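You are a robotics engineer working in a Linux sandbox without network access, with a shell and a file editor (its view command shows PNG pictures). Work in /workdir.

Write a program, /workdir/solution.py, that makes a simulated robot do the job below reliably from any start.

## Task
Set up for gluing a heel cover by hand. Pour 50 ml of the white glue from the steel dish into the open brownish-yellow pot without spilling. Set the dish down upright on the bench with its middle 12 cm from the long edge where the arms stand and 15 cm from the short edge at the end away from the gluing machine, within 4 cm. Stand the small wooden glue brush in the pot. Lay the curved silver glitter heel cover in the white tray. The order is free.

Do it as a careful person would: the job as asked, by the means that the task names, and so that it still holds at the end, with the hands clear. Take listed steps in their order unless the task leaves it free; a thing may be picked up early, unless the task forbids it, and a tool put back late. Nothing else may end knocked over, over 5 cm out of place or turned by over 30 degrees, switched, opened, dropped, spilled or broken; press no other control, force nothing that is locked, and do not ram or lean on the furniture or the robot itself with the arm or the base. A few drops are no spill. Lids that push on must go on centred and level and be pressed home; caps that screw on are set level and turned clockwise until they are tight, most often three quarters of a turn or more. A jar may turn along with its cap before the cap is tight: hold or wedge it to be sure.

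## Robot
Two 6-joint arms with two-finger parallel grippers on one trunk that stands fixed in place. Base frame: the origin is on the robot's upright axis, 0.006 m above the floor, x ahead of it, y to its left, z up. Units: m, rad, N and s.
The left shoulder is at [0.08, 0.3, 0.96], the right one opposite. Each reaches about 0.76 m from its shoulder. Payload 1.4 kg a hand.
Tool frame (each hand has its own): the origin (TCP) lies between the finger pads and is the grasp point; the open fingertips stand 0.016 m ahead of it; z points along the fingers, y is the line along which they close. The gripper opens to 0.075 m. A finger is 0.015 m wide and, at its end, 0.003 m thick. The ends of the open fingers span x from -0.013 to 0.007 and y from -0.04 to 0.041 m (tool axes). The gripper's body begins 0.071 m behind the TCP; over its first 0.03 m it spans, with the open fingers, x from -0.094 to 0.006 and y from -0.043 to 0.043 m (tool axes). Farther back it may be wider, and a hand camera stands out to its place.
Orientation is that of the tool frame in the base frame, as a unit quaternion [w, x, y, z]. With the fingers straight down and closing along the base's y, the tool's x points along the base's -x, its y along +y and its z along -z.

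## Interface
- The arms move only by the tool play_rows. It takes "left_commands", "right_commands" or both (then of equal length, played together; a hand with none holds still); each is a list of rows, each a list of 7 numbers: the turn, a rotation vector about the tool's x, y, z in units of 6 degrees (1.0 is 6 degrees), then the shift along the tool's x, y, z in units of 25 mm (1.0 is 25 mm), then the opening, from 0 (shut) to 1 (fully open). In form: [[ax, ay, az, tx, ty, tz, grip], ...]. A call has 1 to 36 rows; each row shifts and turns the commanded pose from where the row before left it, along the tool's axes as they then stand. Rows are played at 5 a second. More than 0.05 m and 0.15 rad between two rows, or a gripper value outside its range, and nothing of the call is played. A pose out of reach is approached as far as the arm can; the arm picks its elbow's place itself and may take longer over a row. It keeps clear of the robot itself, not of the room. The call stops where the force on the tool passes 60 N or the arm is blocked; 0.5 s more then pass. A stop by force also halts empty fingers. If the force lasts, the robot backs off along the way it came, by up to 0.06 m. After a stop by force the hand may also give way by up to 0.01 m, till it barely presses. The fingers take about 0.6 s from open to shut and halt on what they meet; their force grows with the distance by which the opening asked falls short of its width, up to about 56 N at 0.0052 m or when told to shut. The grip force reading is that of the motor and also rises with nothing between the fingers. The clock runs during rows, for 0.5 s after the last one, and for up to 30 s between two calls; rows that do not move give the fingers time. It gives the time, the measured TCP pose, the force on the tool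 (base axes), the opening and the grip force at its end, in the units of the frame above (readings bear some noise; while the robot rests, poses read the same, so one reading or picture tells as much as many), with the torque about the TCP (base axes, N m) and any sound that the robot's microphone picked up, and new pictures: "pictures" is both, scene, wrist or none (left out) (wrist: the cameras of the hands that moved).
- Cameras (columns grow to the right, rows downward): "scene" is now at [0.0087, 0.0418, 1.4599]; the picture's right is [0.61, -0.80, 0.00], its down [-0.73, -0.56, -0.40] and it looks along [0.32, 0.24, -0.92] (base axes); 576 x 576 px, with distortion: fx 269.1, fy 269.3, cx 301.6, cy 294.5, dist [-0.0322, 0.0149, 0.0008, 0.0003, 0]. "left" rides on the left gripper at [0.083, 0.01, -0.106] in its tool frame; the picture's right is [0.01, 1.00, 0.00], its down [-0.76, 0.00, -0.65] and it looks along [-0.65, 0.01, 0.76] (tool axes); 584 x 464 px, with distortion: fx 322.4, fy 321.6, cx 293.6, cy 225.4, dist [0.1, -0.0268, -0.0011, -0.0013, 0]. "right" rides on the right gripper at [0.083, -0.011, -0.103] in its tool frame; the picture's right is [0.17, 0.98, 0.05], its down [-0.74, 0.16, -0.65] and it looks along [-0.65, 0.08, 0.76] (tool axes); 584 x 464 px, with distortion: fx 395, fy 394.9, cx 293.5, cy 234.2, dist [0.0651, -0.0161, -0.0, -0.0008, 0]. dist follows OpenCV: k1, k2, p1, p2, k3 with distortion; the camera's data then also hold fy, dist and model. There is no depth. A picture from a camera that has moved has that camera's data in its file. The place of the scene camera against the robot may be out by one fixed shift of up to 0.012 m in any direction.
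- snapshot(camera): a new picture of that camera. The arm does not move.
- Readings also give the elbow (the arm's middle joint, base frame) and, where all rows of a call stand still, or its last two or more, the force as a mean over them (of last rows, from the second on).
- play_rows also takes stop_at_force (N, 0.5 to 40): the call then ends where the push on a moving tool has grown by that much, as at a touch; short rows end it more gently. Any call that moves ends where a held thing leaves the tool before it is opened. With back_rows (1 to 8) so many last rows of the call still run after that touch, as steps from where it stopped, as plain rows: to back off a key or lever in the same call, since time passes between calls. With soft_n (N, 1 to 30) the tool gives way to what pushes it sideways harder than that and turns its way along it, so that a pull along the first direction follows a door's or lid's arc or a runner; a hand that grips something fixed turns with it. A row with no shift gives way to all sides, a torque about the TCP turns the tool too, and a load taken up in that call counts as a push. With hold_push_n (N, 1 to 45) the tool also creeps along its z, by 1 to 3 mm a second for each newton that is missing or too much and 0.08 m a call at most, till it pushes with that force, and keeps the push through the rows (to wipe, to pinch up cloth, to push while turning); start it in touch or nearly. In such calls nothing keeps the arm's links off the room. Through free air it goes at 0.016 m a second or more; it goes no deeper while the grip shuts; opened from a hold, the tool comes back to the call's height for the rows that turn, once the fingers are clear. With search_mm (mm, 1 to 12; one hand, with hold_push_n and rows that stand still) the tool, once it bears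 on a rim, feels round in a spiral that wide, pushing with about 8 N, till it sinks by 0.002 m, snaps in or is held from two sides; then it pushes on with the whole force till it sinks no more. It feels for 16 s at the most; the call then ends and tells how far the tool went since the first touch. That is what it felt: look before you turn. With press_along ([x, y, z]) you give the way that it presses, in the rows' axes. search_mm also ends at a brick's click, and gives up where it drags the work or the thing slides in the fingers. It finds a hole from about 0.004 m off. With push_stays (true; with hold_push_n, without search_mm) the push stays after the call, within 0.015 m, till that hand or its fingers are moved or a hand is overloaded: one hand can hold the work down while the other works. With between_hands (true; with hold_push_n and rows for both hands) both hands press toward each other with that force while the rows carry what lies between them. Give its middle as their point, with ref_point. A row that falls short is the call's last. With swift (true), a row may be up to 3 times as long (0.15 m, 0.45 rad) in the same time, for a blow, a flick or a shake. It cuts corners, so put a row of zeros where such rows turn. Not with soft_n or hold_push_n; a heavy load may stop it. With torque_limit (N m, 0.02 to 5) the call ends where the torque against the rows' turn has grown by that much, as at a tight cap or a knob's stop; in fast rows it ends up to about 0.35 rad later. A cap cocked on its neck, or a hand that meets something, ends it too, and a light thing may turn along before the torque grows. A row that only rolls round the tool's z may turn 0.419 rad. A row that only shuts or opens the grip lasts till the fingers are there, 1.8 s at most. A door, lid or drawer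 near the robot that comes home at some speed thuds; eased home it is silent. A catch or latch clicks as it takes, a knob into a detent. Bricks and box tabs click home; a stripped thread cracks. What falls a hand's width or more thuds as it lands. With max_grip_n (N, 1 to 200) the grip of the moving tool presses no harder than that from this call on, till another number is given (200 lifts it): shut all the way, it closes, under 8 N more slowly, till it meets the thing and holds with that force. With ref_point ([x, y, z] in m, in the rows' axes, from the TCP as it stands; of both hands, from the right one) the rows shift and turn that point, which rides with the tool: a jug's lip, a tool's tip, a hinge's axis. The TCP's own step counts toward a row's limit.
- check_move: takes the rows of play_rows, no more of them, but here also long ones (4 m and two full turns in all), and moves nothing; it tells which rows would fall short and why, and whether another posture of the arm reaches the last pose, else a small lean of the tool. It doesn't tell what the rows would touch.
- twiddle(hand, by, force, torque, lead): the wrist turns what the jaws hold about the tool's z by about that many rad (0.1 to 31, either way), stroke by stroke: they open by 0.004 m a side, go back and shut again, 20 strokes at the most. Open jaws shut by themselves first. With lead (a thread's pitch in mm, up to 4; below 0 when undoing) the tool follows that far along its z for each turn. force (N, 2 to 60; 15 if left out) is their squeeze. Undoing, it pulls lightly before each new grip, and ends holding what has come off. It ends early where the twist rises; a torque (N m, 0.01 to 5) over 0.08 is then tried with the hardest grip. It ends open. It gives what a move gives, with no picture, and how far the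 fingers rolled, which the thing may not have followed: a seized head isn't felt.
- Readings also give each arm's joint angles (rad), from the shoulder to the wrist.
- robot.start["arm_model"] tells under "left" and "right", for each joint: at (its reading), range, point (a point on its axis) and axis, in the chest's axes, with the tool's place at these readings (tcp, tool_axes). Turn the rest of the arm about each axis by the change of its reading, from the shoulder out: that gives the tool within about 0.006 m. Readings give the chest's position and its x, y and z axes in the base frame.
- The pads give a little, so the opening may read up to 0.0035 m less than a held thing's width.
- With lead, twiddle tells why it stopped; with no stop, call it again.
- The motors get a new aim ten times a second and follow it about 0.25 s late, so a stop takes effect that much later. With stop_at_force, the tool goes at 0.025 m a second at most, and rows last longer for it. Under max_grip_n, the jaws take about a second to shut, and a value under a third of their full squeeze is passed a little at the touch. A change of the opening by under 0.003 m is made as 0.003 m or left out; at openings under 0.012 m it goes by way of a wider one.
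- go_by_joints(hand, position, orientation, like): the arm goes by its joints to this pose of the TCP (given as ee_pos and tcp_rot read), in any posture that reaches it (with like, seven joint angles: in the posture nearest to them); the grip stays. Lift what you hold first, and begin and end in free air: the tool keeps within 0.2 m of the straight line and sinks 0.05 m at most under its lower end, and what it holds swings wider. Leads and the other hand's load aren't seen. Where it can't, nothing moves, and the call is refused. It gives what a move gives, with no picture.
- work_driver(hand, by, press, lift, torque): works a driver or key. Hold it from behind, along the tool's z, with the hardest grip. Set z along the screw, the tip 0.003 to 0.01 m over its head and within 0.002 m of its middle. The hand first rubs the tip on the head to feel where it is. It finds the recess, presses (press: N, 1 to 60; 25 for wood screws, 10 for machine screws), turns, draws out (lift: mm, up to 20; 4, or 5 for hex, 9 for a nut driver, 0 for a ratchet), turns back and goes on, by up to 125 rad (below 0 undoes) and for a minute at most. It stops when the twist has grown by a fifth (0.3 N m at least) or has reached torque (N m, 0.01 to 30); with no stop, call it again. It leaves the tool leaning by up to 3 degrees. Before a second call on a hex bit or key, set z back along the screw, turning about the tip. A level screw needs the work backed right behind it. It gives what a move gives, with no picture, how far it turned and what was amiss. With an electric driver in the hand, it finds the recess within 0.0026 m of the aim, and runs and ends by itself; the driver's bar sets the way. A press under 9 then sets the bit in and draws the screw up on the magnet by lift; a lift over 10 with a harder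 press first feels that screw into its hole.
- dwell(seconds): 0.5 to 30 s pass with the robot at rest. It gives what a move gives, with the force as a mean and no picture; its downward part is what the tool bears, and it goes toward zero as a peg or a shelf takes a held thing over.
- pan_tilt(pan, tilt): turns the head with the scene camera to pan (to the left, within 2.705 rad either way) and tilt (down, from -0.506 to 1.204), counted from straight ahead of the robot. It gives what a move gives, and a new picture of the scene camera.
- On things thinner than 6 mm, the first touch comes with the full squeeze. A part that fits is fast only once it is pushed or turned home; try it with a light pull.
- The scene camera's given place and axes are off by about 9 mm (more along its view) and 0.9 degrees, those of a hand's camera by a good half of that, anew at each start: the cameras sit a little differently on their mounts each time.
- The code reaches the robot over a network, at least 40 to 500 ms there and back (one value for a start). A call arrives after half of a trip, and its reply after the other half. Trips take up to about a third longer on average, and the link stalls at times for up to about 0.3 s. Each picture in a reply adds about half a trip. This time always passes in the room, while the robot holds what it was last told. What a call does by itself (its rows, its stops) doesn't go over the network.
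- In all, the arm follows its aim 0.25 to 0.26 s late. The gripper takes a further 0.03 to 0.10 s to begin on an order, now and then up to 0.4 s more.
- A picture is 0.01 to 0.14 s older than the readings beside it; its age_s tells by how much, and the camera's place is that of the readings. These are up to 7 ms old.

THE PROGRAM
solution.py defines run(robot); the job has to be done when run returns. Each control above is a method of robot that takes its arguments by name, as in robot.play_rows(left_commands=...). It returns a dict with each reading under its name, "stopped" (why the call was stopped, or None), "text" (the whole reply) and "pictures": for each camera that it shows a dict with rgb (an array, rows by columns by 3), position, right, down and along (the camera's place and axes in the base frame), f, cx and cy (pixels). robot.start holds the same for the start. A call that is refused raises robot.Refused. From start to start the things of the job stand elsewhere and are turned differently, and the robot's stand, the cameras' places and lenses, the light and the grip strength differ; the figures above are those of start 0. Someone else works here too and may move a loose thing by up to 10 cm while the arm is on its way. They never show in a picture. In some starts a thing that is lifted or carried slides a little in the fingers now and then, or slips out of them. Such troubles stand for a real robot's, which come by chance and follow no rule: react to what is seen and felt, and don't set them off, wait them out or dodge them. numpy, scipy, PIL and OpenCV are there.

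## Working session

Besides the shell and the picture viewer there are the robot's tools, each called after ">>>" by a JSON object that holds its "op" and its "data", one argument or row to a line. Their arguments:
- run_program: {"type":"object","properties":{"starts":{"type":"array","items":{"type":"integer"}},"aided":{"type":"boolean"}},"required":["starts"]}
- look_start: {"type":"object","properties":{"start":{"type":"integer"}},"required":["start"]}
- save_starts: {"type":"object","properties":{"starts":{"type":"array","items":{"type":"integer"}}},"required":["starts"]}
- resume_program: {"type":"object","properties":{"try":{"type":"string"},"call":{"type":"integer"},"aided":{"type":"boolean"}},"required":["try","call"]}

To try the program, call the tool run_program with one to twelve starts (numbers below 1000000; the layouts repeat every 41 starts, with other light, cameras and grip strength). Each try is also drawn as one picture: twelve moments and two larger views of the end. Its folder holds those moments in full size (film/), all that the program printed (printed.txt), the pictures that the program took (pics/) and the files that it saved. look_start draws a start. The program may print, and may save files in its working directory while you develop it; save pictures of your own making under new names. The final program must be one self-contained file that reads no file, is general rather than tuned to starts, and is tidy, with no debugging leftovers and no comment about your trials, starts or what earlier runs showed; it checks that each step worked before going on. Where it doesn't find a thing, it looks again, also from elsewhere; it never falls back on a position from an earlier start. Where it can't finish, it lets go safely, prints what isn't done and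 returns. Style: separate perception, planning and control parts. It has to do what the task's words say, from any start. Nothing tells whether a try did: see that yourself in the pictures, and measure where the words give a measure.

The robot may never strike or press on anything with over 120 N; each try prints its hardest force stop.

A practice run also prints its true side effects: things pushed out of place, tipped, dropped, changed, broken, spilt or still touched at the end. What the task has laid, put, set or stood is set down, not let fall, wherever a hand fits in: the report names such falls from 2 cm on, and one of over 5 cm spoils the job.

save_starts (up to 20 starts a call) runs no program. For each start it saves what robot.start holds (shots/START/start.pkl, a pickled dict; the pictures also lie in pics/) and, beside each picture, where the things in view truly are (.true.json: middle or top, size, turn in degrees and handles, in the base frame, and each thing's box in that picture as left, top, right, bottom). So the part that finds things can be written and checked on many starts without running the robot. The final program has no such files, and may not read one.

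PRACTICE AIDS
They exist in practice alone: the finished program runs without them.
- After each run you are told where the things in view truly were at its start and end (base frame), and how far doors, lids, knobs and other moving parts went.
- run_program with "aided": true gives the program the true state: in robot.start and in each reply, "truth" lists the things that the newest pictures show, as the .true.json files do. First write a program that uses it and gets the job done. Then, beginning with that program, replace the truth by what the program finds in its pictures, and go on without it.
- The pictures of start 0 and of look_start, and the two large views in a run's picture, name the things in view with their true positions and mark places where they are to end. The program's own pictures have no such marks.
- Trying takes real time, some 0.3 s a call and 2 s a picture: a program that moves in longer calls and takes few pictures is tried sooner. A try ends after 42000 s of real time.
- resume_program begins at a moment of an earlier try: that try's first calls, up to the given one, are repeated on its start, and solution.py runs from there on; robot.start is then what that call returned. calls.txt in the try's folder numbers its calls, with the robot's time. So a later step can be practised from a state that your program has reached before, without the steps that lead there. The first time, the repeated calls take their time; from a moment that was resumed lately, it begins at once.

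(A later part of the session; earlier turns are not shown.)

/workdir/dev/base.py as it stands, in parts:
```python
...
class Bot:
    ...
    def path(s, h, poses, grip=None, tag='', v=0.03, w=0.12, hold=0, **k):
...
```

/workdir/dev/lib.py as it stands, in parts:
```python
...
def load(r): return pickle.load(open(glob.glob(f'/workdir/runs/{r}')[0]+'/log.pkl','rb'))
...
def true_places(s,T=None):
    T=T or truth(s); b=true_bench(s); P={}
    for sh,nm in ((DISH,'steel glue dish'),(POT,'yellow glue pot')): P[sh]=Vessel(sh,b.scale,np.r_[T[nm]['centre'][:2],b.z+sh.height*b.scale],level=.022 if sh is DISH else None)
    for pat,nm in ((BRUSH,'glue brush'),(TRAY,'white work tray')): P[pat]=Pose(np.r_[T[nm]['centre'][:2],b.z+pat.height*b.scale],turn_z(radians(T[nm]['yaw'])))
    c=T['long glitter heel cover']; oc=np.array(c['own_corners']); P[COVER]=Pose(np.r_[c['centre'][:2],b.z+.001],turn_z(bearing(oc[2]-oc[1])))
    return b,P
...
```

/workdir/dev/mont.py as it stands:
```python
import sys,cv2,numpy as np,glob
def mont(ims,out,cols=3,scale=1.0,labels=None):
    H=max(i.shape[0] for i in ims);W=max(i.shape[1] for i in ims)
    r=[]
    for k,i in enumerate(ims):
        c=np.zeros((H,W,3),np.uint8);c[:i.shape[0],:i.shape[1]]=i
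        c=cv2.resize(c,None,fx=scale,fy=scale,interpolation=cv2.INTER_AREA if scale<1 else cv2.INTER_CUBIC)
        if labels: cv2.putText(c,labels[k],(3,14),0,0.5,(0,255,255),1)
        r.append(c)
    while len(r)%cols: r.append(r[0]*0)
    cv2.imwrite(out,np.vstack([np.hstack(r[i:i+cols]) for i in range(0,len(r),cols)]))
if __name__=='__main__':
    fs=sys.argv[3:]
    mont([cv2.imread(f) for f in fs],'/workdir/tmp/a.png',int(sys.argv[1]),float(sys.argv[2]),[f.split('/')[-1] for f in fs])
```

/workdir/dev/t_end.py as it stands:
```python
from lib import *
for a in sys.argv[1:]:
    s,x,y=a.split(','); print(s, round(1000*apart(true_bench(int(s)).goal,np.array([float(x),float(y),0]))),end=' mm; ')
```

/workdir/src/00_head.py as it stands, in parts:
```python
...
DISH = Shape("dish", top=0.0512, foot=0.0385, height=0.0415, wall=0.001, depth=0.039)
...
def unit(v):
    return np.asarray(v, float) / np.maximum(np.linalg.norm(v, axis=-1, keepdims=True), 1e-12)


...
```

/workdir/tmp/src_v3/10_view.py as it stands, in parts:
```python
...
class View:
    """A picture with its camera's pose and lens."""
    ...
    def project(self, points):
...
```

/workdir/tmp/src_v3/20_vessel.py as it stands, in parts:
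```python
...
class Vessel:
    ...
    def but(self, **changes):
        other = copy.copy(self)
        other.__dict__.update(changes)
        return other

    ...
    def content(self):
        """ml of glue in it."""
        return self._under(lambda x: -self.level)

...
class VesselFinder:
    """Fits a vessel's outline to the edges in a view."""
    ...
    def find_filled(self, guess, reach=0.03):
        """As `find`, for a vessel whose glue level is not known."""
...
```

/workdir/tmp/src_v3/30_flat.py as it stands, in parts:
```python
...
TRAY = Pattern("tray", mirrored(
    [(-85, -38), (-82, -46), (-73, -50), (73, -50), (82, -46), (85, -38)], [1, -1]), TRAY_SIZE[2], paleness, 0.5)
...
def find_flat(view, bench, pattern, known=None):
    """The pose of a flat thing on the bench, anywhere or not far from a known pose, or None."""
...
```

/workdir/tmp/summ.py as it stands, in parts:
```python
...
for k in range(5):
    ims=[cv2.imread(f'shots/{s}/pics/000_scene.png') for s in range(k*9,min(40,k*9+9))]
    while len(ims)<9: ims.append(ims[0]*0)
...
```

>>> {"op": "run_program", "data": {
  "starts": [8531,8656,8783,8910,9037,9163,9290,9417,9541,9667,9795,9921]
}}

```text
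start 8531: the program ran to its end; ended at 505 s after 288 calls; force stops 0; side effects: none; picture: runs/046_start8531/film.png
truly, at the start (base frame, m): steel glue dish middle [0.712, -0.189, 0.778], turned -103.0 degrees; yellow glue pot middle [0.613, -0.088, 0.8], turned 50.0 degrees; bench back strip top [0.35, 0.069, 0.757], turned 141.0 degrees; glue brush middle [0.525, -0.189, 0.762], turned 103.0 degrees; long glitter heel cover middle [0.472, -0.041, 0.758], its own corners [[0.503, -0.014, 0.757], [0.471, 0.035, 0.757], [0.427, -0.101, 0.758], [0.481, -0.08, 0.757]], 100% lying open; white work tray middle [0.309, 0.058, 0.772], turned -47.0 degrees; batch card middle [0.372, 0.291, 0.766], turned 150.0 degrees; glued block of batch cards middle [0.373, 0.284, 0.762], turned 143.0 degrees; tally sheet middle [0.448, 0.406, 0.77], its own corners [[0.558, 0.429, 0.77], [0.463, 0.518, 0.77], [0.338, 0.384, 0.77], [0.433, 0.295, 0.77]], 100% lying open; tally book middle [0.459, 0.418, 0.764], turned 137.0 degrees; rubber stamp middle [0.497, 0.177, 0.798], turned 111.0 degrees; yellow pull ring middle [0.36, 0.457, 0.76], turned 149.0 degrees; large shoe heel middle [0.559, 0.235, 0.77], turned 14.0 degrees; glue pot lid middle [0.352, 0.527, 0.762], turned 141.0 degrees; small shoe heel middle [0.601, 0.121, 0.767], turned 1.0 degrees; medium shoe heel middle [0.603, 0.477, 0.768], turned 61.0 degrees
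truly, at the end (base frame, m): steel glue dish middle [0.778, -0.295, 0.778], turned -87.0 degrees; yellow glue pot middle [0.609, -0.091, 0.8], turned 52.0 degrees; bench back strip top [0.35, 0.069, 0.757], turned 141.0 degrees; glue brush middle [0.598, -0.104, 0.818], turned 51.0 degrees; long glitter heel cover middle [0.301, 0.066, 0.766], its own corners [[0.307, 0.094, 0.762], [0.25, 0.105, 0.762], [0.316, 0.004, 0.762], [0.33, 0.061, 0.762]], 98% lying open; white work tray middle [0.309, 0.058, 0.772], turned -47.0 degrees; yellow pull ring middle [0.36, 0.457, 0.76], turned 149.0 degrees; tally sheet middle [0.448, 0.406, 0.77], its own corners [[0.558, 0.429, 0.77], [0.463, 0.518, 0.77], [0.338, 0.384, 0.77], [0.433, 0.295, 0.77]], 100% lying open; glue pot lid middle [0.352, 0.527, 0.762], turned 141.0 degrees; batch card middle [0.372, 0.291, 0.766], turned 150.0 degrees; tally book middle [0.459, 0.418, 0.764], turned 137.0 degrees; glued block of batch cards middle [0.373, 0.284, 0.762], turned 143.0 degrees; wooden mallet middle [0.261, 0.567, 0.812], turned -158.0 degrees; tangle of rubber bands middle [0.213, 0.558, 0.777], turned 156.0 degrees; tangle of rubber bands middle [0.238, 0.614, 0.777], turned 156.0 degrees; bundle of maroon heel covers middle [0.354, 0.635, 0.76], turned 146.0 degrees
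Done: laying the heel cover in the tray.
Done: pouring 50 ml of glue into the pot without spilling.
Done: setting the dish down by the bench's corner.
Done: standing the brush in the pot.

start 8656: the program ran to its end; ended at 349 s after 209 calls; force stops 0; side effects: none; picture: runs/046_start8656/film.png
truly, at the start (base frame, m): steel glue dish middle [0.699, -0.158, 0.749], turned 173.0 degrees; yellow glue pot middle [0.561, -0.026, 0.77], turned -29.0 degrees; bench back strip top [0.336, 0.114, 0.729], turned 141.0 degrees; glue brush middle [0.516, -0.128, 0.733], turned -65.0 degrees; long glitter heel cover middle [0.452, 0.009, 0.729], its own corners [[0.481, 0.034, 0.729], [0.451, 0.08, 0.729], [0.409, -0.049, 0.729], [0.461, -0.029, 0.729]], 100% lying open; white work tray middle [0.271, 0.148, 0.743], turned -58.0 degrees; rubber stamp middle [0.463, 0.22, 0.768], turned 118.0 degrees; glued block of batch cards middle [0.358, 0.319, 0.733], turned 143.0 degrees; batch card middle [0.357, 0.324, 0.737], turned 150.0 degrees; small shoe heel middle [0.56, 0.149, 0.738], turned -14.0 degrees; large shoe heel middle [0.593, 0.105, 0.736], turned 144.0 degrees; large shoe heel middle [0.546, 0.283, 0.741], turned 86.0 degrees
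truly, at the end (base frame, m): steel glue dish middle [0.747, -0.225, 0.749], turned -178.0 degrees; yellow glue pot middle [0.561, -0.026, 0.77], turned -29.0 degrees; bench back strip top [0.336, 0.114, 0.729], turned 141.0 degrees; glue brush middle [0.583, -0.028, 0.787], turned 145.0 degrees; long glitter heel cover middle [0.285, 0.148, 0.737], its own corners [[0.278, 0.179, 0.734], [0.227, 0.157, 0.733], [0.311, 0.094, 0.734], [0.317, 0.15, 0.733]], 100% lying open; white work tray middle [0.271, 0.148, 0.743], turned -58.0 degrees; batch card middle [0.357, 0.324, 0.737], turned 150.0 degrees; tally sheet middle [0.429, 0.435, 0.742], its own corners [[0.535, 0.456, 0.742], [0.443, 0.541, 0.742], [0.324, 0.413, 0.742], [0.415, 0.328, 0.742]], 100% lying open; yellow pull ring middle [0.346, 0.483, 0.731], turned 149.0 degrees; glued block of batch cards middle [0.358, 0.319, 0.733], turned 143.0 degrees; tally book middle [0.44, 0.446, 0.736], turned 137.0 degrees; glue pot lid middle [0.338, 0.549, 0.733], turned 141.0 degrees; wooden mallet middle [0.252, 0.588, 0.781], turned -158.0 degrees; tangle of rubber bands middle [0.206, 0.58, 0.748], turned 156.0 degrees; rubber stamp middle [0.463, 0.22, 0.768], turned 118.0 degrees; large shoe heel middle [0.546, 0.283, 0.741], turned 86.0 degrees
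Done: laying the heel cover in the tray.
Done: pouring 50 ml of glue into the pot without spilling.
Done: setting the dish down by the bench's corner.
Done: standing the brush in the pot.

start 8783: the program ran to its end; ended at 344 s after 200 calls; force stops 0; side effects: none; picture: runs/046_start8783/film.png
truly, at the start (base frame, m): steel glue dish middle [0.608, -0.19, 0.745], turned 173.0 degrees; yellow glue pot middle [0.537, -0.054, 0.767], turned -102.0 degrees; bench back strip top [0.278, 0.125, 0.726], turned 136.0 degrees; glue brush middle [0.419, -0.099, 0.73], turned 102.0 degrees; long glitter heel cover middle [0.384, 0.011, 0.726], its own corners [[0.415, 0.033, 0.726], [0.389, 0.082, 0.726], [0.336, -0.043, 0.726], [0.389, -0.028, 0.726]], 100% lying open; white work tray middle [0.243, 0.175, 0.74], turned 21.0 degrees; rubber stamp middle [0.414, 0.224, 0.765], turned 102.0 degrees; small shoe heel middle [0.505, 0.167, 0.735], turned -4.0 degrees; large shoe heel middle [0.533, 0.095, 0.733], turned 139.0 degrees; glued block of batch cards middle [0.317, 0.328, 0.73], turned 138.0 degrees; batch card middle [0.317, 0.334, 0.734], turned 145.0 degrees; large shoe heel middle [0.493, 0.255, 0.738], turned 52.0 degrees; medium shoe heel middle [0.587, 0.064, 0.736], turned 157.0 degrees; medium shoe heel middle [0.599, 0.114, 0.736], turned -25.0 degrees
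truly, at the end (base frame, m): steel glue dish middle [0.666, -0.254, 0.745], turned -176.0 degrees; yellow glue pot middle [0.537, -0.054, 0.767], turned -102.0 degrees; bench back strip top [0.278, 0.125, 0.726], turned 136.0 degrees; glue brush middle [0.533, -0.04, 0.781], turned -86.0 degrees; long glitter heel cover middle [0.241, 0.188, 0.734], its own corners [[0.215, 0.198, 0.73], [0.197, 0.145, 0.73], [0.301, 0.194, 0.73], [0.25, 0.214, 0.73]], 98% lying open; white work tray middle [0.243, 0.175, 0.74], turned 21.0 degrees; tally sheet middle [0.398, 0.437, 0.738], its own corners [[0.505, 0.45, 0.738], [0.422, 0.542, 0.738], [0.292, 0.425, 0.738], [0.375, 0.333, 0.738]], 100% lying open; batch card middle [0.317, 0.334, 0.734], turned 145.0 degrees; tally book middle [0.41, 0.448, 0.733], turned 132.0 degrees; glued block of batch cards middle [0.317, 0.328, 0.73], turned 138.0 degrees; yellow pull ring middle [0.319, 0.492, 0.728], turned 144.0 degrees; glue pot lid middle [0.317, 0.56, 0.73], turned 136.0 degrees; rubber stamp middle [0.414, 0.224, 0.765], turned 102.0 degrees; wooden mallet middle [0.234, 0.605, 0.778], turned -163.0 degrees; tangle of rubber bands middle [0.188, 0.602, 0.745], turned 151.0 degrees; large shoe heel middle [0.493, 0.255, 0.738], turned 52.0 degrees
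Done: laying the heel cover in the tray.
Done: pouring 50 ml of glue into the pot without spilling.
Done: setting the dish down by the bench's corner.
Done: standing the brush in the pot.

start 8910: the program ran to its end; ended at 354 s after 210 calls; force stops 0; side effects: none; picture: runs/046_start8910/film.png
truly, at the start (base frame, m): steel glue dish middle [0.588, -0.231, 0.748], turned 2.0 degrees; yellow glue pot middle [0.513, -0.086, 0.77], turned 158.0 degrees; bench back strip top [0.28, 0.112, 0.729], turned 138.0 degrees; glue brush middle [0.431, -0.15, 0.733], turned 126.0 degrees; long glitter heel cover middle [0.39, 0.001, 0.729], its own corners [[0.421, 0.025, 0.729], [0.393, 0.073, 0.729], [0.344, -0.054, 0.729], [0.397, -0.037, 0.729]], 100% lying open; white work tray middle [0.258, 0.182, 0.743], turned -46.0 degrees; rubber stamp middle [0.409, 0.21, 0.768], turned 137.0 degrees; small shoe heel middle [0.49, 0.142, 0.738], turned -27.0 degrees; glued block of batch cards middle [0.313, 0.315, 0.734], turned 140.0 degrees; batch card middle [0.313, 0.321, 0.738], turned 147.0 degrees; large shoe heel middle [0.536, 0.09, 0.736], turned 141.0 degrees; large shoe heel middle [0.518, 0.249, 0.741], turned 50.0 degrees; medium shoe heel middle [0.591, 0.061, 0.735], turned 159.0 degrees; medium shoe heel middle [0.6, 0.119, 0.739], turned -25.0 degrees
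truly, at the end (base frame, m): steel glue dish middle [0.679, -0.254, 0.748], turned 23.0 degrees; yellow glue pot middle [0.516, -0.033, 0.77], turned 157.0 degrees; bench back strip top [0.28, 0.112, 0.729], turned 138.0 degrees; glue brush middle [0.519, -0.038, 0.78], turned 133.0 degrees; long glitter heel cover middle [0.268, 0.179, 0.737], its own corners [[0.269, 0.207, 0.734], [0.214, 0.206, 0.733], [0.287, 0.122, 0.733], [0.297, 0.176, 0.733]], 97% lying open; white work tray middle [0.259, 0.182, 0.743], turned -46.0 degrees; tally sheet middle [0.391, 0.427, 0.742], its own corners [[0.497, 0.443, 0.741], [0.411, 0.533, 0.741], [0.285, 0.411, 0.741], [0.371, 0.322, 0.741]], 100% lying open; tally book middle [0.403, 0.438, 0.736], turned 134.0 degrees; batch card middle [0.313, 0.321, 0.738], turned 147.0 degrees; yellow pull ring middle [0.31, 0.48, 0.731], turned 146.0 degrees; glued block of batch cards middle [0.313, 0.315, 0.734], turned 140.0 degrees; glue pot lid middle [0.306, 0.547, 0.733], turned 138.0 degrees; rubber stamp middle [0.409, 0.21, 0.768], turned 137.0 degrees; wooden mallet middle [0.222, 0.589, 0.781], turned -161.0 degrees; medium shoe heel middle [0.508, 0.528, 0.739], turned 50.0 degrees; tangle of rubber bands middle [0.176, 0.584, 0.748], turned 153.0 degrees
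Done: laying the heel cover in the tray.
Done: pouring 50 ml of glue into the pot without spilling.
Done: setting the dish down by the bench's corner.
Done: standing the brush in the pot.

start 9037: the program ran to its end; ended at 407 s after 231 calls; force stops 0; side effects: none; picture: runs/046_start9037/film.png
truly, at the start (base frame, m): steel glue dish middle [0.672, -0.2, 0.777], turned 143.0 degrees; yellow glue pot middle [0.588, -0.109, 0.799], turned 76.0 degrees; bench back strip top [0.305, 0.088, 0.756], turned 137.0 degrees; glue brush middle [0.514, -0.227, 0.761], turned -101.0 degrees; long glitter heel cover middle [0.416, -0.029, 0.757], its own corners [[0.448, -0.005, 0.757], [0.42, 0.045, 0.757], [0.367, -0.084, 0.757], [0.422, -0.068, 0.757]], 100% lying open; white work tray middle [0.265, 0.137, 0.771], turned -148.0 degrees; batch card middle [0.343, 0.303, 0.765], turned 146.0 degrees; rubber stamp middle [0.442, 0.224, 0.797], turned 154.0 degrees; glued block of batch cards middle [0.344, 0.296, 0.761], turned 139.0 degrees; tally sheet middle [0.426, 0.41, 0.77], its own corners [[0.536, 0.424, 0.769], [0.449, 0.518, 0.769], [0.317, 0.396, 0.77], [0.404, 0.302, 0.769]], 100% lying open; tally book middle [0.438, 0.42, 0.764], turned 133.0 degrees; large shoe heel middle [0.554, 0.264, 0.769], turned 29.0 degrees; small shoe heel middle [0.507, 0.161, 0.766], turned -2.0 degrees; yellow pull ring middle [0.344, 0.466, 0.759], turned 145.0 degrees; large shoe heel middle [0.616, 0.403, 0.782], turned 113.0 degrees; glue pot lid middle [0.342, 0.535, 0.761], turned 137.0 degrees
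truly, at the end (base frame, m): steel glue dish middle [0.715, -0.308, 0.777], turned 138.0 degrees; yellow glue pot middle [0.588, -0.109, 0.799], turned 76.0 degrees; bench back strip top [0.305, 0.088, 0.756], turned 137.0 degrees; glue brush middle [0.596, -0.102, 0.818], turned -21.0 degrees; long glitter heel cover middle [0.26, 0.126, 0.764], its own corners [[0.291, 0.132, 0.761], [0.279, 0.187, 0.761], [0.203, 0.094, 0.762], [0.26, 0.094, 0.761]], 100% lying open; white work tray middle [0.265, 0.137, 0.771], turned -148.0 degrees; yellow pull ring middle [0.344, 0.466, 0.759], turned 145.0 degrees; tally sheet middle [0.426, 0.41, 0.77], its own corners [[0.536, 0.424, 0.769], [0.449, 0.518, 0.769], [0.317, 0.396, 0.77], [0.404, 0.302, 0.769]], 100% lying open; tally book middle [0.438, 0.42, 0.764], turned 133.0 degrees; batch card middle [0.343, 0.303, 0.765], turned 146.0 degrees; glued block of batch cards middle [0.344, 0.296, 0.761], turned 139.0 degrees; glue pot lid middle [0.342, 0.535, 0.761], turned 137.0 degrees; wooden mallet middle [0.256, 0.581, 0.81], turned -162.0 degrees; tangle of rubber bands middle [0.209, 0.576, 0.776], turned 151.0 degrees; rubber stamp middle [0.442, 0.224, 0.797], turned 154.0 degrees; tangle of rubber bands middle [0.237, 0.629, 0.776], turned 151.0 degrees
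Done: laying the heel cover in the tray.
Done: pouring 50 ml of glue into the pot without spilling.
Done: setting the dish down by the bench's corner.
Done: standing the brush in the pot.

start 9163: the program ran to its end; ended at 334 s after 221 calls; force stops 0; side effects: none; picture: runs/046_start9163/film.png
truly, at the start (base frame, m): steel glue dish middle [0.6, -0.279, 0.786], turned -38.0 degrees; yellow glue pot middle [0.476, -0.124, 0.808], turned -3.0 degrees; bench back strip top [0.263, 0.086, 0.765], turned 128.0 degrees; glue brush middle [0.369, -0.214, 0.77], turned -42.0 degrees; long glitter heel cover middle [0.358, -0.049, 0.765], its own corners [[0.394, -0.029, 0.765], [0.374, 0.025, 0.765], [0.301, -0.098, 0.765], [0.359, -0.09, 0.765]], 100% lying open; white work tray middle [0.287, 0.085, 0.78], turned -124.0 degrees; rubber stamp middle [0.446, 0.228, 0.806], turned 99.0 degrees; batch card middle [0.333, 0.299, 0.774], turned 137.0 degrees; glued block of batch cards middle [0.333, 0.292, 0.77], turned 130.0 degrees; tally sheet middle [0.433, 0.396, 0.778], its own corners [[0.547, 0.394, 0.778], [0.472, 0.502, 0.778], [0.32, 0.398, 0.778], [0.394, 0.289, 0.778]], 100% lying open; tally book middle [0.447, 0.405, 0.772], turned 124.0 degrees; large shoe heel middle [0.533, 0.2, 0.778], turned 21.0 degrees; yellow pull ring middle [0.358, 0.464, 0.767], turned 136.0 degrees; small shoe heel middle [0.48, 0.117, 0.774], turned -6.0 degrees; large shoe heel middle [0.625, 0.361, 0.791], turned 105.0 degrees; glue pot lid middle [0.366, 0.535, 0.769], turned 128.0 degrees
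truly, at the end (base frame, m): steel glue dish middle [0.631, -0.372, 0.786], turned -14.0 degrees; yellow glue pot middle [0.478, -0.124, 0.808], turned -4.0 degrees; bench back strip top [0.263, 0.086, 0.765], turned 128.0 degrees; glue brush middle [0.49, -0.135, 0.824], turned 131.0 degrees; long glitter heel cover middle [0.296, 0.091, 0.774], its own corners [[0.267, 0.076, 0.77], [0.301, 0.028, 0.769], [0.338, 0.139, 0.769], [0.282, 0.12, 0.769]], 100% lying open; white work tray middle [0.287, 0.085, 0.78], turned -124.0 degrees; yellow pull ring middle [0.358, 0.464, 0.767], turned 136.0 degrees; tally sheet middle [0.433, 0.396, 0.778], its own corners [[0.547, 0.394, 0.778], [0.472, 0.502, 0.778], [0.32, 0.398, 0.778], [0.394, 0.289, 0.778]], 100% lying open; batch card middle [0.333, 0.299, 0.774], turned 137.0 degrees; tally book middle [0.447, 0.405, 0.772], turned 124.0 degrees; glued block of batch cards middle [0.333, 0.292, 0.77], turned 130.0 degrees; glue pot lid middle [0.366, 0.535, 0.769], turned 128.0 degrees; wooden mallet middle [0.285, 0.594, 0.82], turned -170.0 degrees; tangle of rubber bands middle [0.236, 0.597, 0.785], turned 143.0 degrees; rubber stamp middle [0.446, 0.228, 0.806], turned 99.0 degrees; tangle of rubber bands middle [0.273, 0.646, 0.785], turned 143.0 degrees
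Done: laying the heel cover in the tray.
Done: pouring 50 ml of glue into the pot without spilling.
Done: setting the dish down by the bench's corner.
Done: standing the brush in the pot.

start 9290: the program ran to its end; ended at 346 s after 210 calls; force stops 0; side effects: none; picture: runs/046_start9290/film.png
truly, at the start (base frame, m): steel glue dish middle [0.62, -0.263, 0.788], turned 62.0 degrees; yellow glue pot middle [0.53, -0.172, 0.811], turned -150.0 degrees; bench back strip top [0.282, 0.061, 0.767], turned 133.0 degrees; glue brush middle [0.479, -0.268, 0.772], turned 117.0 degrees; long glitter heel cover middle [0.387, -0.066, 0.768], its own corners [[0.422, -0.044, 0.768], [0.397, 0.009, 0.768], [0.334, -0.12, 0.768], [0.391, -0.107, 0.768]], 100% lying open; white work tray middle [0.29, 0.082, 0.783], turned -142.0 degrees; batch card middle [0.335, 0.279, 0.777], turned 142.0 degrees; glued block of batch cards middle [0.335, 0.272, 0.773], turned 135.0 degrees; tally sheet middle [0.427, 0.384, 0.781], its own corners [[0.541, 0.391, 0.781], [0.458, 0.493, 0.781], [0.314, 0.376, 0.781], [0.397, 0.274, 0.781]], 100% lying open; tally book middle [0.441, 0.394, 0.775], turned 129.0 degrees; rubber stamp middle [0.424, 0.151, 0.809], turned 116.0 degrees; yellow pull ring middle [0.347, 0.446, 0.77], turned 141.0 degrees; large shoe heel middle [0.506, 0.158, 0.78], turned 40.0 degrees; glue pot lid middle [0.349, 0.517, 0.772], turned 133.0 degrees; large shoe heel middle [0.621, 0.364, 0.794], turned 109.0 degrees; medium shoe heel middle [0.618, 0.149, 0.779], turned -127.0 degrees
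truly, at the end (base frame, m): steel glue dish middle [0.662, -0.365, 0.788], turned 74.0 degrees; yellow glue pot middle [0.531, -0.171, 0.811], turned -150.0 degrees; bench back strip top [0.282, 0.061, 0.767], turned 133.0 degrees; glue brush middle [0.532, -0.172, 0.831], turned 115.0 degrees; long glitter heel cover middle [0.278, 0.074, 0.776], its own corners [[0.245, 0.073, 0.772], [0.256, 0.015, 0.772], [0.339, 0.093, 0.775], [0.282, 0.108, 0.772]], 100% lying open; white work tray middle [0.289, 0.08, 0.783], turned -141.0 degrees; yellow pull ring middle [0.347, 0.446, 0.77], turned 141.0 degrees; tally sheet middle [0.427, 0.384, 0.781], its own corners [[0.541, 0.391, 0.781], [0.458, 0.493, 0.781], [0.314, 0.376, 0.781], [0.397, 0.274, 0.781]], 100% lying open; glue pot lid middle [0.349, 0.517, 0.772], turned 133.0 degrees; tally book middle [0.441, 0.394, 0.775], turned 129.0 degrees; batch card middle [0.335, 0.279, 0.777], turned 142.0 degrees; glued block of batch cards middle [0.335, 0.272, 0.773], turned 135.0 degrees; wooden mallet middle [0.264, 0.57, 0.823], turned -166.0 degrees; tangle of rubber bands middle [0.215, 0.569, 0.788], turned 148.0 degrees; bundle of maroon heel covers middle [0.366, 0.625, 0.771], turned 138.0 degrees; bundle of red heel covers middle [0.52, 0.575, 0.774], turned 169.0 degrees
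Done: laying the heel cover in the tray.
Done: pouring 50 ml of glue into the pot without spilling.
Done: setting the dish down by the bench's corner.
Done: standing the brush in the pot.

start 9417: the program ran to its end; ended at 417 s after 212 calls; force stops 0; side effects: none; picture: runs/046_start9417/film.png
truly, at the start (base frame, m): steel glue dish middle [0.419, -0.294, 0.738], turned 2.0 degrees; yellow glue pot middle [0.377, -0.148, 0.76], turned 111.0 degrees; bench back strip top [0.334, 0.156, 0.718], turned 97.0 degrees; glue brush middle [0.273, -0.156, 0.723], turned -55.0 degrees; long glitter heel cover middle [0.343, 0.001, 0.719], its own corners [[0.382, -0.002, 0.719], [0.392, 0.052, 0.719], [0.272, -0.011, 0.719], [0.323, -0.033, 0.719]], 100% lying open; white work tray middle [0.343, 0.21, 0.733], turned 58.0 degrees; batch card middle [0.495, 0.293, 0.727], turned 106.0 degrees; glued block of batch cards middle [0.492, 0.287, 0.723], turned 99.0 degrees; medium shoe heel middle [0.544, -0.302, 0.729], turned 37.0 degrees; rubber stamp middle [0.498, 0.118, 0.758], turned 92.0 degrees; small shoe heel middle [0.579, -0.228, 0.728], turned -71.0 degrees; medium shoe heel middle [0.534, -0.085, 0.725], turned 119.0 degrees; small shoe heel middle [0.584, -0.151, 0.728], turned -123.0 degrees; large shoe heel middle [0.511, -0.029, 0.726], turned 100.0 degrees; tally sheet middle [0.624, 0.32, 0.732], its own corners [[0.714, 0.263, 0.731], [0.708, 0.387, 0.731], [0.534, 0.378, 0.732], [0.54, 0.254, 0.731]], 100% lying open; wooden mallet middle [0.604, 0.554, 0.77], turned 158.0 degrees
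truly, at the end (base frame, m): steel glue dish middle [0.396, -0.36, 0.738], turned 67.0 degrees; yellow glue pot middle [0.378, -0.147, 0.76], turned 112.0 degrees; bench back strip top [0.334, 0.156, 0.718], turned 97.0 degrees; glue brush middle [0.395, -0.158, 0.776], turned 122.0 degrees; long glitter heel cover middle [0.358, 0.19, 0.727], its own corners [[0.383, 0.2, 0.723], [0.362, 0.251, 0.723], [0.318, 0.144, 0.723], [0.369, 0.165, 0.723]], 98% lying open; white work tray middle [0.355, 0.184, 0.733], turned 58.0 degrees; wooden mallet middle [0.604, 0.554, 0.77], turned 158.0 degrees; batch card middle [0.495, 0.293, 0.727], turned 106.0 degrees; glued block of batch cards middle [0.492, 0.287, 0.723], turned 99.0 degrees; yellow pull ring middle [0.598, 0.413, 0.721], turned 105.0 degrees; tangle of rubber bands middle [0.566, 0.58, 0.737], turned 112.0 degrees; tally sheet middle [0.624, 0.32, 0.732], its own corners [[0.714, 0.263, 0.731], [0.708, 0.387, 0.731], [0.534, 0.378, 0.732], [0.54, 0.254, 0.731]], 100% lying open; tangle of rubber bands middle [0.536, 0.655, 0.737], turned 112.0 degrees; glue pot lid middle [0.639, 0.466, 0.723], turned 97.0 degrees; tally book middle [0.64, 0.321, 0.726], turned 93.0 degrees; rubber stamp middle [0.498, 0.118, 0.758], turned 92.0 degrees
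Done: laying the heel cover in the tray.
Done: pouring 50 ml of glue into the pot without spilling.
Done: setting the dish down by the bench's corner.
Done: standing the brush in the pot.

start 9541: the program ran to its end; ended at 328 s after 207 calls; force stops 0; side effects: none; picture: runs/046_start9541/film.png
truly, at the start (base frame, m): steel glue dish middle [0.605, -0.14, 0.754], turned 139.0 degrees; yellow glue pot middle [0.423, -0.092, 0.775], turned 0.0 degrees; bench back strip top [0.25, 0.107, 0.734], turned 139.0 degrees; glue brush middle [0.536, -0.217, 0.739], turned -76.0 degrees; long glitter heel cover middle [0.362, -0.003, 0.734], its own corners [[0.392, 0.021, 0.734], [0.364, 0.069, 0.734], [0.316, -0.059, 0.734], [0.369, -0.041, 0.734]], 100% lying open; white work tray middle [0.192, 0.103, 0.748], turned 139.0 degrees; rubber stamp middle [0.384, 0.253, 0.773], turned 140.0 degrees; batch card middle [0.28, 0.318, 0.742], turned 148.0 degrees; glued block of batch cards middle [0.281, 0.312, 0.739], turned 141.0 degrees; tally sheet middle [0.358, 0.425, 0.747], its own corners [[0.464, 0.443, 0.746], [0.376, 0.532, 0.746], [0.251, 0.408, 0.746], [0.339, 0.319, 0.746]], 100% lying open; tally book middle [0.369, 0.436, 0.741], turned 135.0 degrees; large shoe heel middle [0.458, 0.216, 0.746], turned 73.0 degrees; yellow pull ring middle [0.276, 0.477, 0.736], turned 147.0 degrees; small shoe heel middle [0.476, 0.133, 0.743], turned -16.0 degrees; glue pot lid middle [0.271, 0.544, 0.738], turned 139.0 degrees; large shoe heel middle [0.543, 0.425, 0.759], turned 115.0 degrees
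truly, at the end (base frame, m): steel glue dish middle [0.662, -0.254, 0.754], turned 151.0 degrees; yellow glue pot middle [0.424, -0.093, 0.775], turned 0.0 degrees; bench back strip top [0.25, 0.107, 0.734], turned 139.0 degrees; glue brush middle [0.429, -0.095, 0.785], turned 140.0 degrees; long glitter heel cover middle [0.206, 0.101, 0.743], its own corners [[0.203, 0.073, 0.739], [0.258, 0.073, 0.738], [0.185, 0.157, 0.738], [0.178, 0.101, 0.738]], 93% lying open; white work tray middle [0.192, 0.103, 0.748], turned 139.0 degrees; tally sheet middle [0.358, 0.425, 0.747], its own corners [[0.464, 0.443, 0.746], [0.376, 0.532, 0.746], [0.251, 0.408, 0.746], [0.339, 0.319, 0.746]], 100% lying open; tally book middle [0.369, 0.436, 0.741], turned 135.0 degrees; yellow pull ring middle [0.276, 0.477, 0.736], turned 147.0 degrees; batch card middle [0.28, 0.318, 0.742], turned 148.0 degrees; glued block of batch cards middle [0.281, 0.312, 0.739], turned 141.0 degrees; rubber stamp middle [0.384, 0.253, 0.773], turned 140.0 degrees; glue pot lid middle [0.271, 0.544, 0.738], turned 139.0 degrees; medium shoe heel middle [0.508, 0.486, 0.745], turned 59.0 degrees; large shoe heel middle [0.543, 0.425, 0.759], turned 115.0 degrees; medium shoe heel middle [0.546, 0.511, 0.756], turned 123.0 degrees
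Done: laying the heel cover in the tray.
Done: pouring 50 ml of glue into the pot without spilling.
Done: setting the dish down by the bench's corner.
Done: standing the brush in the pot.

start 9667: the program ran to its end; ended at 347 s after 218 calls; force stops 0; side effects: none; picture: runs/046_start9667/film.png
truly, at the start (base frame, m): steel glue dish middle [0.572, -0.278, 0.755], turned -145.0 degrees; yellow glue pot middle [0.474, -0.098, 0.777], turned 130.0 degrees; bench back strip top [0.259, 0.043, 0.735], turned 129.0 degrees; glue brush middle [0.412, -0.29, 0.74], turned -178.0 degrees; long glitter heel cover middle [0.35, -0.086, 0.736], its own corners [[0.384, -0.067, 0.736], [0.365, -0.015, 0.736], [0.295, -0.133, 0.736], [0.351, -0.125, 0.736]], 100% lying open; white work tray middle [0.247, 0.085, 0.75], turned -105.0 degrees; batch card middle [0.325, 0.246, 0.744], turned 138.0 degrees; glued block of batch cards middle [0.325, 0.24, 0.74], turned 131.0 degrees; tally sheet middle [0.421, 0.339, 0.749], its own corners [[0.529, 0.337, 0.748], [0.458, 0.44, 0.748], [0.313, 0.34, 0.748], [0.384, 0.237, 0.748]], 100% lying open; yellow pull ring middle [0.349, 0.404, 0.738], turned 137.0 degrees; tally book middle [0.434, 0.347, 0.742], turned 125.0 degrees; rubber stamp middle [0.414, 0.145, 0.775], turned 114.0 degrees; glue pot lid middle [0.356, 0.472, 0.74], turned 129.0 degrees; wooden mallet middle [0.279, 0.528, 0.788], turned -170.0 degrees; large shoe heel middle [0.486, 0.186, 0.747], turned -1.0 degrees; tangle of rubber bands middle [0.232, 0.53, 0.754], turned 143.0 degrees
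truly, at the end (base frame, m): steel glue dish middle [0.593, -0.381, 0.755], turned -93.0 degrees; yellow glue pot middle [0.474, -0.098, 0.777], turned 130.0 degrees; bench back strip top [0.259, 0.043, 0.735], turned 129.0 degrees; glue brush middle [0.477, -0.103, 0.787], turned 132.0 degrees; long glitter heel cover middle [0.238, 0.09, 0.745], its own corners [[0.215, 0.075, 0.74], [0.249, 0.031, 0.74], [0.268, 0.142, 0.74], [0.221, 0.112, 0.741]], 94% lying open; white work tray middle [0.247, 0.085, 0.75], turned -105.0 degrees; yellow pull ring middle [0.349, 0.404, 0.738], turned 137.0 degrees; glue pot lid middle [0.356, 0.472, 0.74], turned 129.0 degrees; wooden mallet middle [0.279, 0.528, 0.788], turned -170.0 degrees; tally sheet middle [0.421, 0.339, 0.749], its own corners [[0.529, 0.337, 0.748], [0.458, 0.44, 0.748], [0.313, 0.34, 0.748], [0.384, 0.237, 0.748]], 100% lying open; tangle of rubber bands middle [0.232, 0.53, 0.754], turned 143.0 degrees; tally book middle [0.434, 0.347, 0.742], turned 125.0 degrees; tangle of rubber bands middle [0.268, 0.577, 0.754], turned 143.0 degrees; bundle of maroon heel covers middle [0.381, 0.573, 0.738], turned 133.0 degrees; batch card middle [0.325, 0.246, 0.744], turned 138.0 degrees; glued block of batch cards middle [0.325, 0.24, 0.74], turned 131.0 degrees
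Done: laying the heel cover in the tray.
Done: pouring 50 ml of glue into the pot without spilling.
Done: setting the dish down by the bench's corner.
Done: standing the brush in the pot.

start 9795: the program ran to its end; ended at 385 s after 204 calls; force stops 0; side effects: none; picture: runs/046_start9795/film.png
truly, at the start (base frame, m): steel glue dish middle [0.754, -0.176, 0.788], turned -53.0 degrees; yellow glue pot middle [0.646, -0.047, 0.811], turned 65.0 degrees; bench back strip top [0.342, 0.103, 0.768], turned 142.0 degrees; glue brush middle [0.556, -0.186, 0.772], turned -60.0 degrees; long glitter heel cover middle [0.465, -0.005, 0.768], its own corners [[0.495, 0.022, 0.768], [0.463, 0.07, 0.768], [0.42, -0.067, 0.768], [0.475, -0.045, 0.768]], 100% lying open; white work tray middle [0.271, 0.127, 0.783], turned 52.0 degrees; batch card middle [0.36, 0.326, 0.776], turned 151.0 degrees; glued block of batch cards middle [0.362, 0.32, 0.773], turned 144.0 degrees; rubber stamp middle [0.482, 0.21, 0.809], turned 141.0 degrees; tally sheet middle [0.435, 0.443, 0.781], its own corners [[0.546, 0.467, 0.781], [0.449, 0.555, 0.781], [0.325, 0.419, 0.781], [0.422, 0.331, 0.781]], 100% lying open; tally book middle [0.447, 0.455, 0.775], turned 138.0 degrees; large shoe heel middle [0.562, 0.281, 0.78], turned 84.0 degrees; yellow pull ring middle [0.347, 0.492, 0.77], turned 150.0 degrees; small shoe heel middle [0.567, 0.155, 0.777], turned -18.0 degrees; medium shoe heel middle [0.659, 0.223, 0.779], turned -103.0 degrees; large shoe heel middle [0.629, 0.454, 0.794], turned 118.0 degrees
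truly, at the end (base frame, m): steel glue dish middle [0.77, -0.267, 0.788], turned -55.0 degrees; yellow glue pot middle [0.646, -0.047, 0.811], turned 65.0 degrees; bench back strip top [0.342, 0.103, 0.768], turned 142.0 degrees; glue brush middle [0.649, -0.041, 0.831], turned -109.0 degrees; long glitter heel cover middle [0.268, 0.113, 0.777], its own corners [[0.3, 0.122, 0.773], [0.27, 0.172, 0.772], [0.215, 0.088, 0.776], [0.273, 0.081, 0.772]], 99% lying open; white work tray middle [0.269, 0.124, 0.783], turned 52.0 degrees; batch card middle [0.36, 0.326, 0.776], turned 151.0 degrees; yellow pull ring middle [0.347, 0.492, 0.77], turned 150.0 degrees; tally sheet middle [0.435, 0.443, 0.781], its own corners [[0.546, 0.467, 0.781], [0.449, 0.555, 0.781], [0.325, 0.419, 0.781], [0.422, 0.331, 0.781]], 100% lying open; glued block of batch cards middle [0.362, 0.32, 0.773], turned 144.0 degrees; tally book middle [0.447, 0.455, 0.775], turned 138.0 degrees; glue pot lid middle [0.338, 0.563, 0.772], turned 142.0 degrees; wooden mallet middle [0.246, 0.602, 0.822], turned -157.0 degrees; tangle of rubber bands middle [0.198, 0.593, 0.788], turned 157.0 degrees; rubber stamp middle [0.482, 0.21, 0.809], turned 141.0 degrees; tangle of rubber bands middle [0.222, 0.649, 0.788], turned 157.0 degrees
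Done: laying the heel cover in the tray.
Done: pouring 50 ml of glue into the pot without spilling.
Done: setting the dish down by the bench's corner.
Done: standing the brush in the pot.

start 9921: the program ran to its end; ended at 333 s after 194 calls; force stops 0; side effects: none; picture: runs/046_start9921/film.png
truly, at the start (base frame, m): steel glue dish middle [0.612, -0.179, 0.794], turned 11.0 degrees; yellow glue pot middle [0.562, 0.017, 0.817], turned 44.0 degrees; bench back strip top [0.284, 0.164, 0.773], turned 135.0 degrees; glue brush middle [0.459, -0.067, 0.778], turned 7.0 degrees; long glitter heel cover middle [0.393, 0.041, 0.774], its own corners [[0.427, 0.064, 0.774], [0.4, 0.116, 0.774], [0.342, -0.015, 0.774], [0.398, 0.0, 0.774]], 100% lying open; white work tray middle [0.266, 0.147, 0.789], turned -56.0 degrees; rubber stamp middle [0.411, 0.261, 0.815], turned 136.0 degrees; large shoe heel middle [0.497, 0.315, 0.786], turned 45.0 degrees; glued block of batch cards middle [0.33, 0.376, 0.778], turned 137.0 degrees; batch card middle [0.329, 0.383, 0.782], turned 144.0 degrees; small shoe heel middle [0.513, 0.183, 0.783], turned -25.0 degrees; tally sheet middle [0.418, 0.49, 0.787], its own corners [[0.531, 0.501, 0.787], [0.445, 0.601, 0.787], [0.305, 0.48, 0.787], [0.391, 0.38, 0.786]], 100% lying open; tally book middle [0.431, 0.501, 0.781], turned 131.0 degrees; large shoe heel middle [0.552, 0.126, 0.781], turned 138.0 degrees; medium shoe heel middle [0.635, 0.252, 0.785], turned -93.0 degrees; medium shoe heel middle [0.623, 0.167, 0.785], turned -48.0 degrees
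truly, at the end (base frame, m): steel glue dish middle [0.686, -0.256, 0.794], turned 66.0 degrees; yellow glue pot middle [0.564, 0.018, 0.817], turned 44.0 degrees; bench back strip top [0.284, 0.164, 0.773], turned 135.0 degrees; glue brush middle [0.547, 0.026, 0.834], turned -2.0 degrees; long glitter heel cover middle [0.258, 0.159, 0.783], its own corners [[0.259, 0.191, 0.778], [0.201, 0.182, 0.778], [0.274, 0.098, 0.781], [0.29, 0.154, 0.778]], 100% lying open; white work tray middle [0.267, 0.149, 0.789], turned -56.0 degrees; batch card middle [0.329, 0.383, 0.782], turned 144.0 degrees; glued block of batch cards middle [0.33, 0.376, 0.778], turned 137.0 degrees; tally sheet middle [0.418, 0.49, 0.787], its own corners [[0.531, 0.501, 0.787], [0.445, 0.601, 0.787], [0.305, 0.48, 0.787], [0.391, 0.38, 0.786]], 100% lying open; tally book middle [0.431, 0.501, 0.781], turned 131.0 degrees; rubber stamp middle [0.411, 0.261, 0.815], turned 136.0 degrees; yellow pull ring middle [0.336, 0.55, 0.776], turned 143.0 degrees; large shoe heel middle [0.497, 0.315, 0.786], turned 45.0 degrees; glue pot lid middle [0.335, 0.621, 0.778], turned 135.0 degrees; wooden mallet middle [0.248, 0.671, 0.828], turned -164.0 degrees; medium shoe heel middle [0.565, 0.56, 0.785], turned 40.0 degrees
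Done: laying the heel cover in the tray.
Done: pouring 50 ml of glue into the pot without spilling.
Done: setting the dish down by the bench's corner.
Done: standing the brush in the pot.
```

```bash
cd /workdir; cmp solution.py runs/046_start9921/solution.py && echo "same as tried"; cp solution.py tmp/final_v4.py; ls shots/40 2>&1 | head -2; cd dev; OMP_NUM_THREADS=1 python t_end.py 8531,0.778,-0.295 8656,0.747,-0.225 8783,0.666,-0.254 8910,0.679,-0.254 9037,0.715,-0.308 9163,0.631,-0.372 9290,0.662,-0.365 9417,0.396,-0.36 9541,0.662,-0.254 9667,0.593,-0.381 9795,0.77,-0.267 9921,0.686,-0.256; echo; cd ..; for d in runs/046_*; do echo -n "${d##*start}: resync $(grep -c go_by_joints $d/calls.txt) at [$(grep go_by_joints $d/calls.txt | awk '{printf "%s ", $1}')] left pics $(ls $d/pics | grep -c 'left.png'); "; done; python - <<'E'
import glob,cv2,sys
sys.path.insert(0,'/workdir/dev')
from mont import mont
D=sorted(glob.glob('/workdir/runs/046_*'))
mont([cv2.imread(sorted(glob.glob(d+'/pics/*_right.png'))[-1])[:300,90:490] for d in D],'/workdir/tmp/a.png',4,0.95,[d[-4:] for d in D])
E
```

```text
same as tried
pics
start.pkl
8531 13 mm; 8656 9 mm; 8783 6 mm; 8910 4 mm; 9037 10 mm; 9163 24 mm; 9290 10 mm; 9417 21 mm; 9541 9 mm; 9667 7 mm; 9795 18 mm; 9921 3 mm; 
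8531: resync 0 at [] left pics 9; 8656: resync 0 at [] left pics 9; 8783: resync 0 at [] left pics 9; 8910: resync 0 at [] left pics 9; 9037: resync 0 at [] left pics 9; 9163: resync 1 at [40 ] left pics 9; 9290: resync 0 at [] left pics 9; 9417: resync 0 at [] left pics 18; 9541: resync 0 at [] left pics 9; 9667: resync 0 at [] left pics 9; 9795: resync 0 at [] left pics 9; 9921: resync 0 at [] left pics 9; 
```

View /workdir/tmp/a.png

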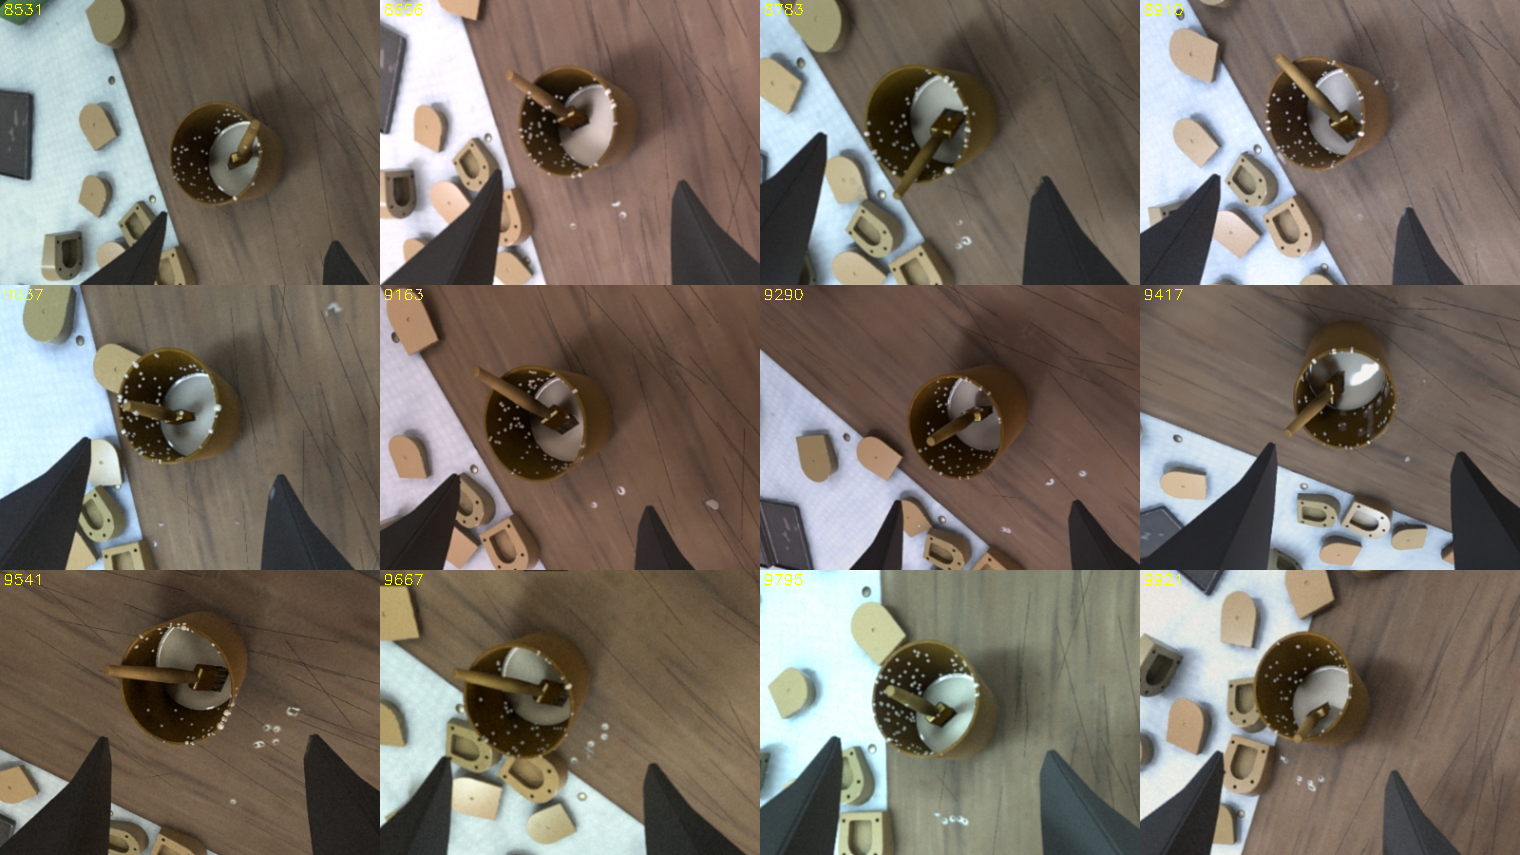

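```bash
cd /workdir/dev; cat > t_ml.py <<'E'
from lib import *
from multiprocessing import Pool
END={8531:(.778,-.295),8656:(.747,-.225),8783:(.666,-.254),8910:(.679,-.254),9037:(.715,-.308),9163:(.631,-.372),9290:(.662,-.365),9417:(.396,-.36),9541:(.662,-.254),9667:(.593,-.381),9795:(.77,-.267),9921:(.686,-.256)}
def one(s):
    b,P=true_places(s); d0=P[DISH]; d1=d0.but(centre=np.r_[END[s],d0.p[2]],level=.033); out={0:[],1:[]}
    F=sorted(glob.glob(f'/workdir/runs/046_start{s}/pics/*_right.png'))[1:]; cut=sorted(glob.glob(f'/workdir/runs/046_start{s}/pics/*_left.png'))[-1]
    for f in F:
        p=json.load(open(f[:-3]+'json')); after=int(f>cut); d=(d0,d1)[after]; e=np.array(p['position'])-d.p
        if not(.18<np.linalg.norm(e)<.3 and unit(e)[2]>.75): continue
        p['rgb']=cv2.imread(f)[...,::-1].copy(); v=View(p); px=v.project(d.p[None])[0]
        if not(190<px[0]<400 and 60<px[1]<260): continue
        k=VesselFinder(v).find_filled(d,.04)
        if k and k.support>.75: out[after].append((f[-13:-10],round(float(k.content()),1)))
    return s,out[0],out[1],out[0] and out[1] and round(np.mean([x[1] for x in out[0]])-np.mean([x[1] for x in out[1]]),1)
with Pool(2) as p:
    for r in p.map(one,END): print(*r)
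E
OMP_NUM_THREADS=1 python t_ml.py; cd ..; for s in 8531 9163 9417; do ls runs/046_start$s/pics | grep png | sed 's/_right.png/r/;s/_left.png/L/;s/_scene.png/S/' | tr '\n' ' '; echo; done; sed -n 34,46p runs/046_start9163/calls.txt | tr '\n' ';'
```

```text
8531 [('009', 80.1), ('081', 79.3)] [('177', 30.8), ('179', 32.4), ('240', 30.7), ('242', 31.9)] 48.2
8656 [('010', 74.6), ('099', 73.0)] [('192', 25.6), ('194', 26.7)] 47.6
8783 [('009', 81.0), ('084', 81.1)] [('178', 29.4), ('180', 28.7)] 52.0
8910 [('009', 79.4), ('079', 79.8)] [('169', 29.0), ('171', 28.7)] 50.7
9037 [('009', 89.1), ('081', 86.8)] [('179', 35.3), ('181', 38.3)] 51.1
9163 [('008', 72.4), ('115', 71.9)] [('208', 22.7), ('210', 22.0)] 49.8
9290 [('009', 95.8), ('072', 95.5)] [('159', 41.3), ('161', 41.6)] 54.2
9417 [('008', 74.6), ('102', 74.6)] [('194', 24.2), ('196', 24.4)] 50.3
9541 [('009', 80.7), ('097', 79.3)] [('190', 32.6), ('193', 32.5)] 47.4
9667 [('008', 83.5), ('098', 82.2)] [('183', 31.4), ('185', 32.0)] 51.1
9795 [('008', 79.3), ('082', 77.8)] [('176', 30.1), ('178', 30.1)] 48.4
9921 [('008', 76.9), ('080', 76.2)] [('172', 23.2), ('174', 25.5)] 52.2
000L 000r 000S 003S 006r 009r 012r 014r 019r 021r 052r 056r 078r 081r 084r 088L 093r 096r 100r 105r 126r 128r 134r 138L 143L 145L 148L 150L 152L 154L 159r 177r 179r 183r 189r 192r 197r 219r 223r 240r 242r 244r 246r 253r 258r 263r 269r 284r 290r 309r 314r 328r 
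000L 000r 000S 003S 006r 008r 011r 013r 018r 023r 053r 056r 061r 088r 092r 113r 115r 117r 121L 126r 130r 135r 155r 157r 163r 168L 171L 174L 176L 178L 181L 183L 188r 208r 210r 212r 214r 219r 224r 238r 242r 255r 
000L 000r 000S 003S 006r 008r 011r 015L 017L 020L 025L 036L 040L 071L 076L 098L 102r 104r 108L 113r 117r 121r 143r 146r 151r 157L 160L 163L 165L 167L 169L 172L 177r 194r 196r 199r 201r 205r 210r 223r 225r 229r 232r 234r 238r 248r 
34 50.9 s play_rows;35 51.9 s play_rows;36 57.4 s play_rows;37 63.0 s play_rows;38 63.8 s play_rows;39 65.8 s play_rows;40 66.5 s go_by_joints;41 68.3 s play_rows;42 70.5 s play_rows;43 70.5 s snapshot;44 73.4 s play_rows;45 73.5 s snapshot;46 77.4 s play_rows;
```

```bash
cd /workdir; a=runs/046_start8531/pics; b=runs/046_start9163/pics; c=runs/046_start9417/pics; python dev/mont.py 4 0.55 $a/179_right.png $a/242_right.png $a/269_right.png $a/284_right.png $b/023_right.png $b/053_right.png $b/056_right.png $b/113_right.png $c/017_left.png $c/071_left.png $c/076_left.png $c/098_left.png; cd dev; OMP_NUM_THREADS=1 python - <<'E'
from lib import *
b,P=true_places(9417)
for n in ('017','071','076','098'):
    f=f'/workdir/runs/046_start9417/pics/{n}_left.'; p=json.load(open(f+'json')); p['rgb']=cv2.imread(f+'png')[...,::-1].copy(); k=find_flat(View(p),b,TRAY,P[TRAY]); print(n,k and k.p)
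E
```

```text
017 [0.3525 0.1919 0.7471]
071 [0.349  0.1911 0.7471]
076 [0.3495 0.1901 0.7471]
098 [0.369  0.1671 0.7471]
```

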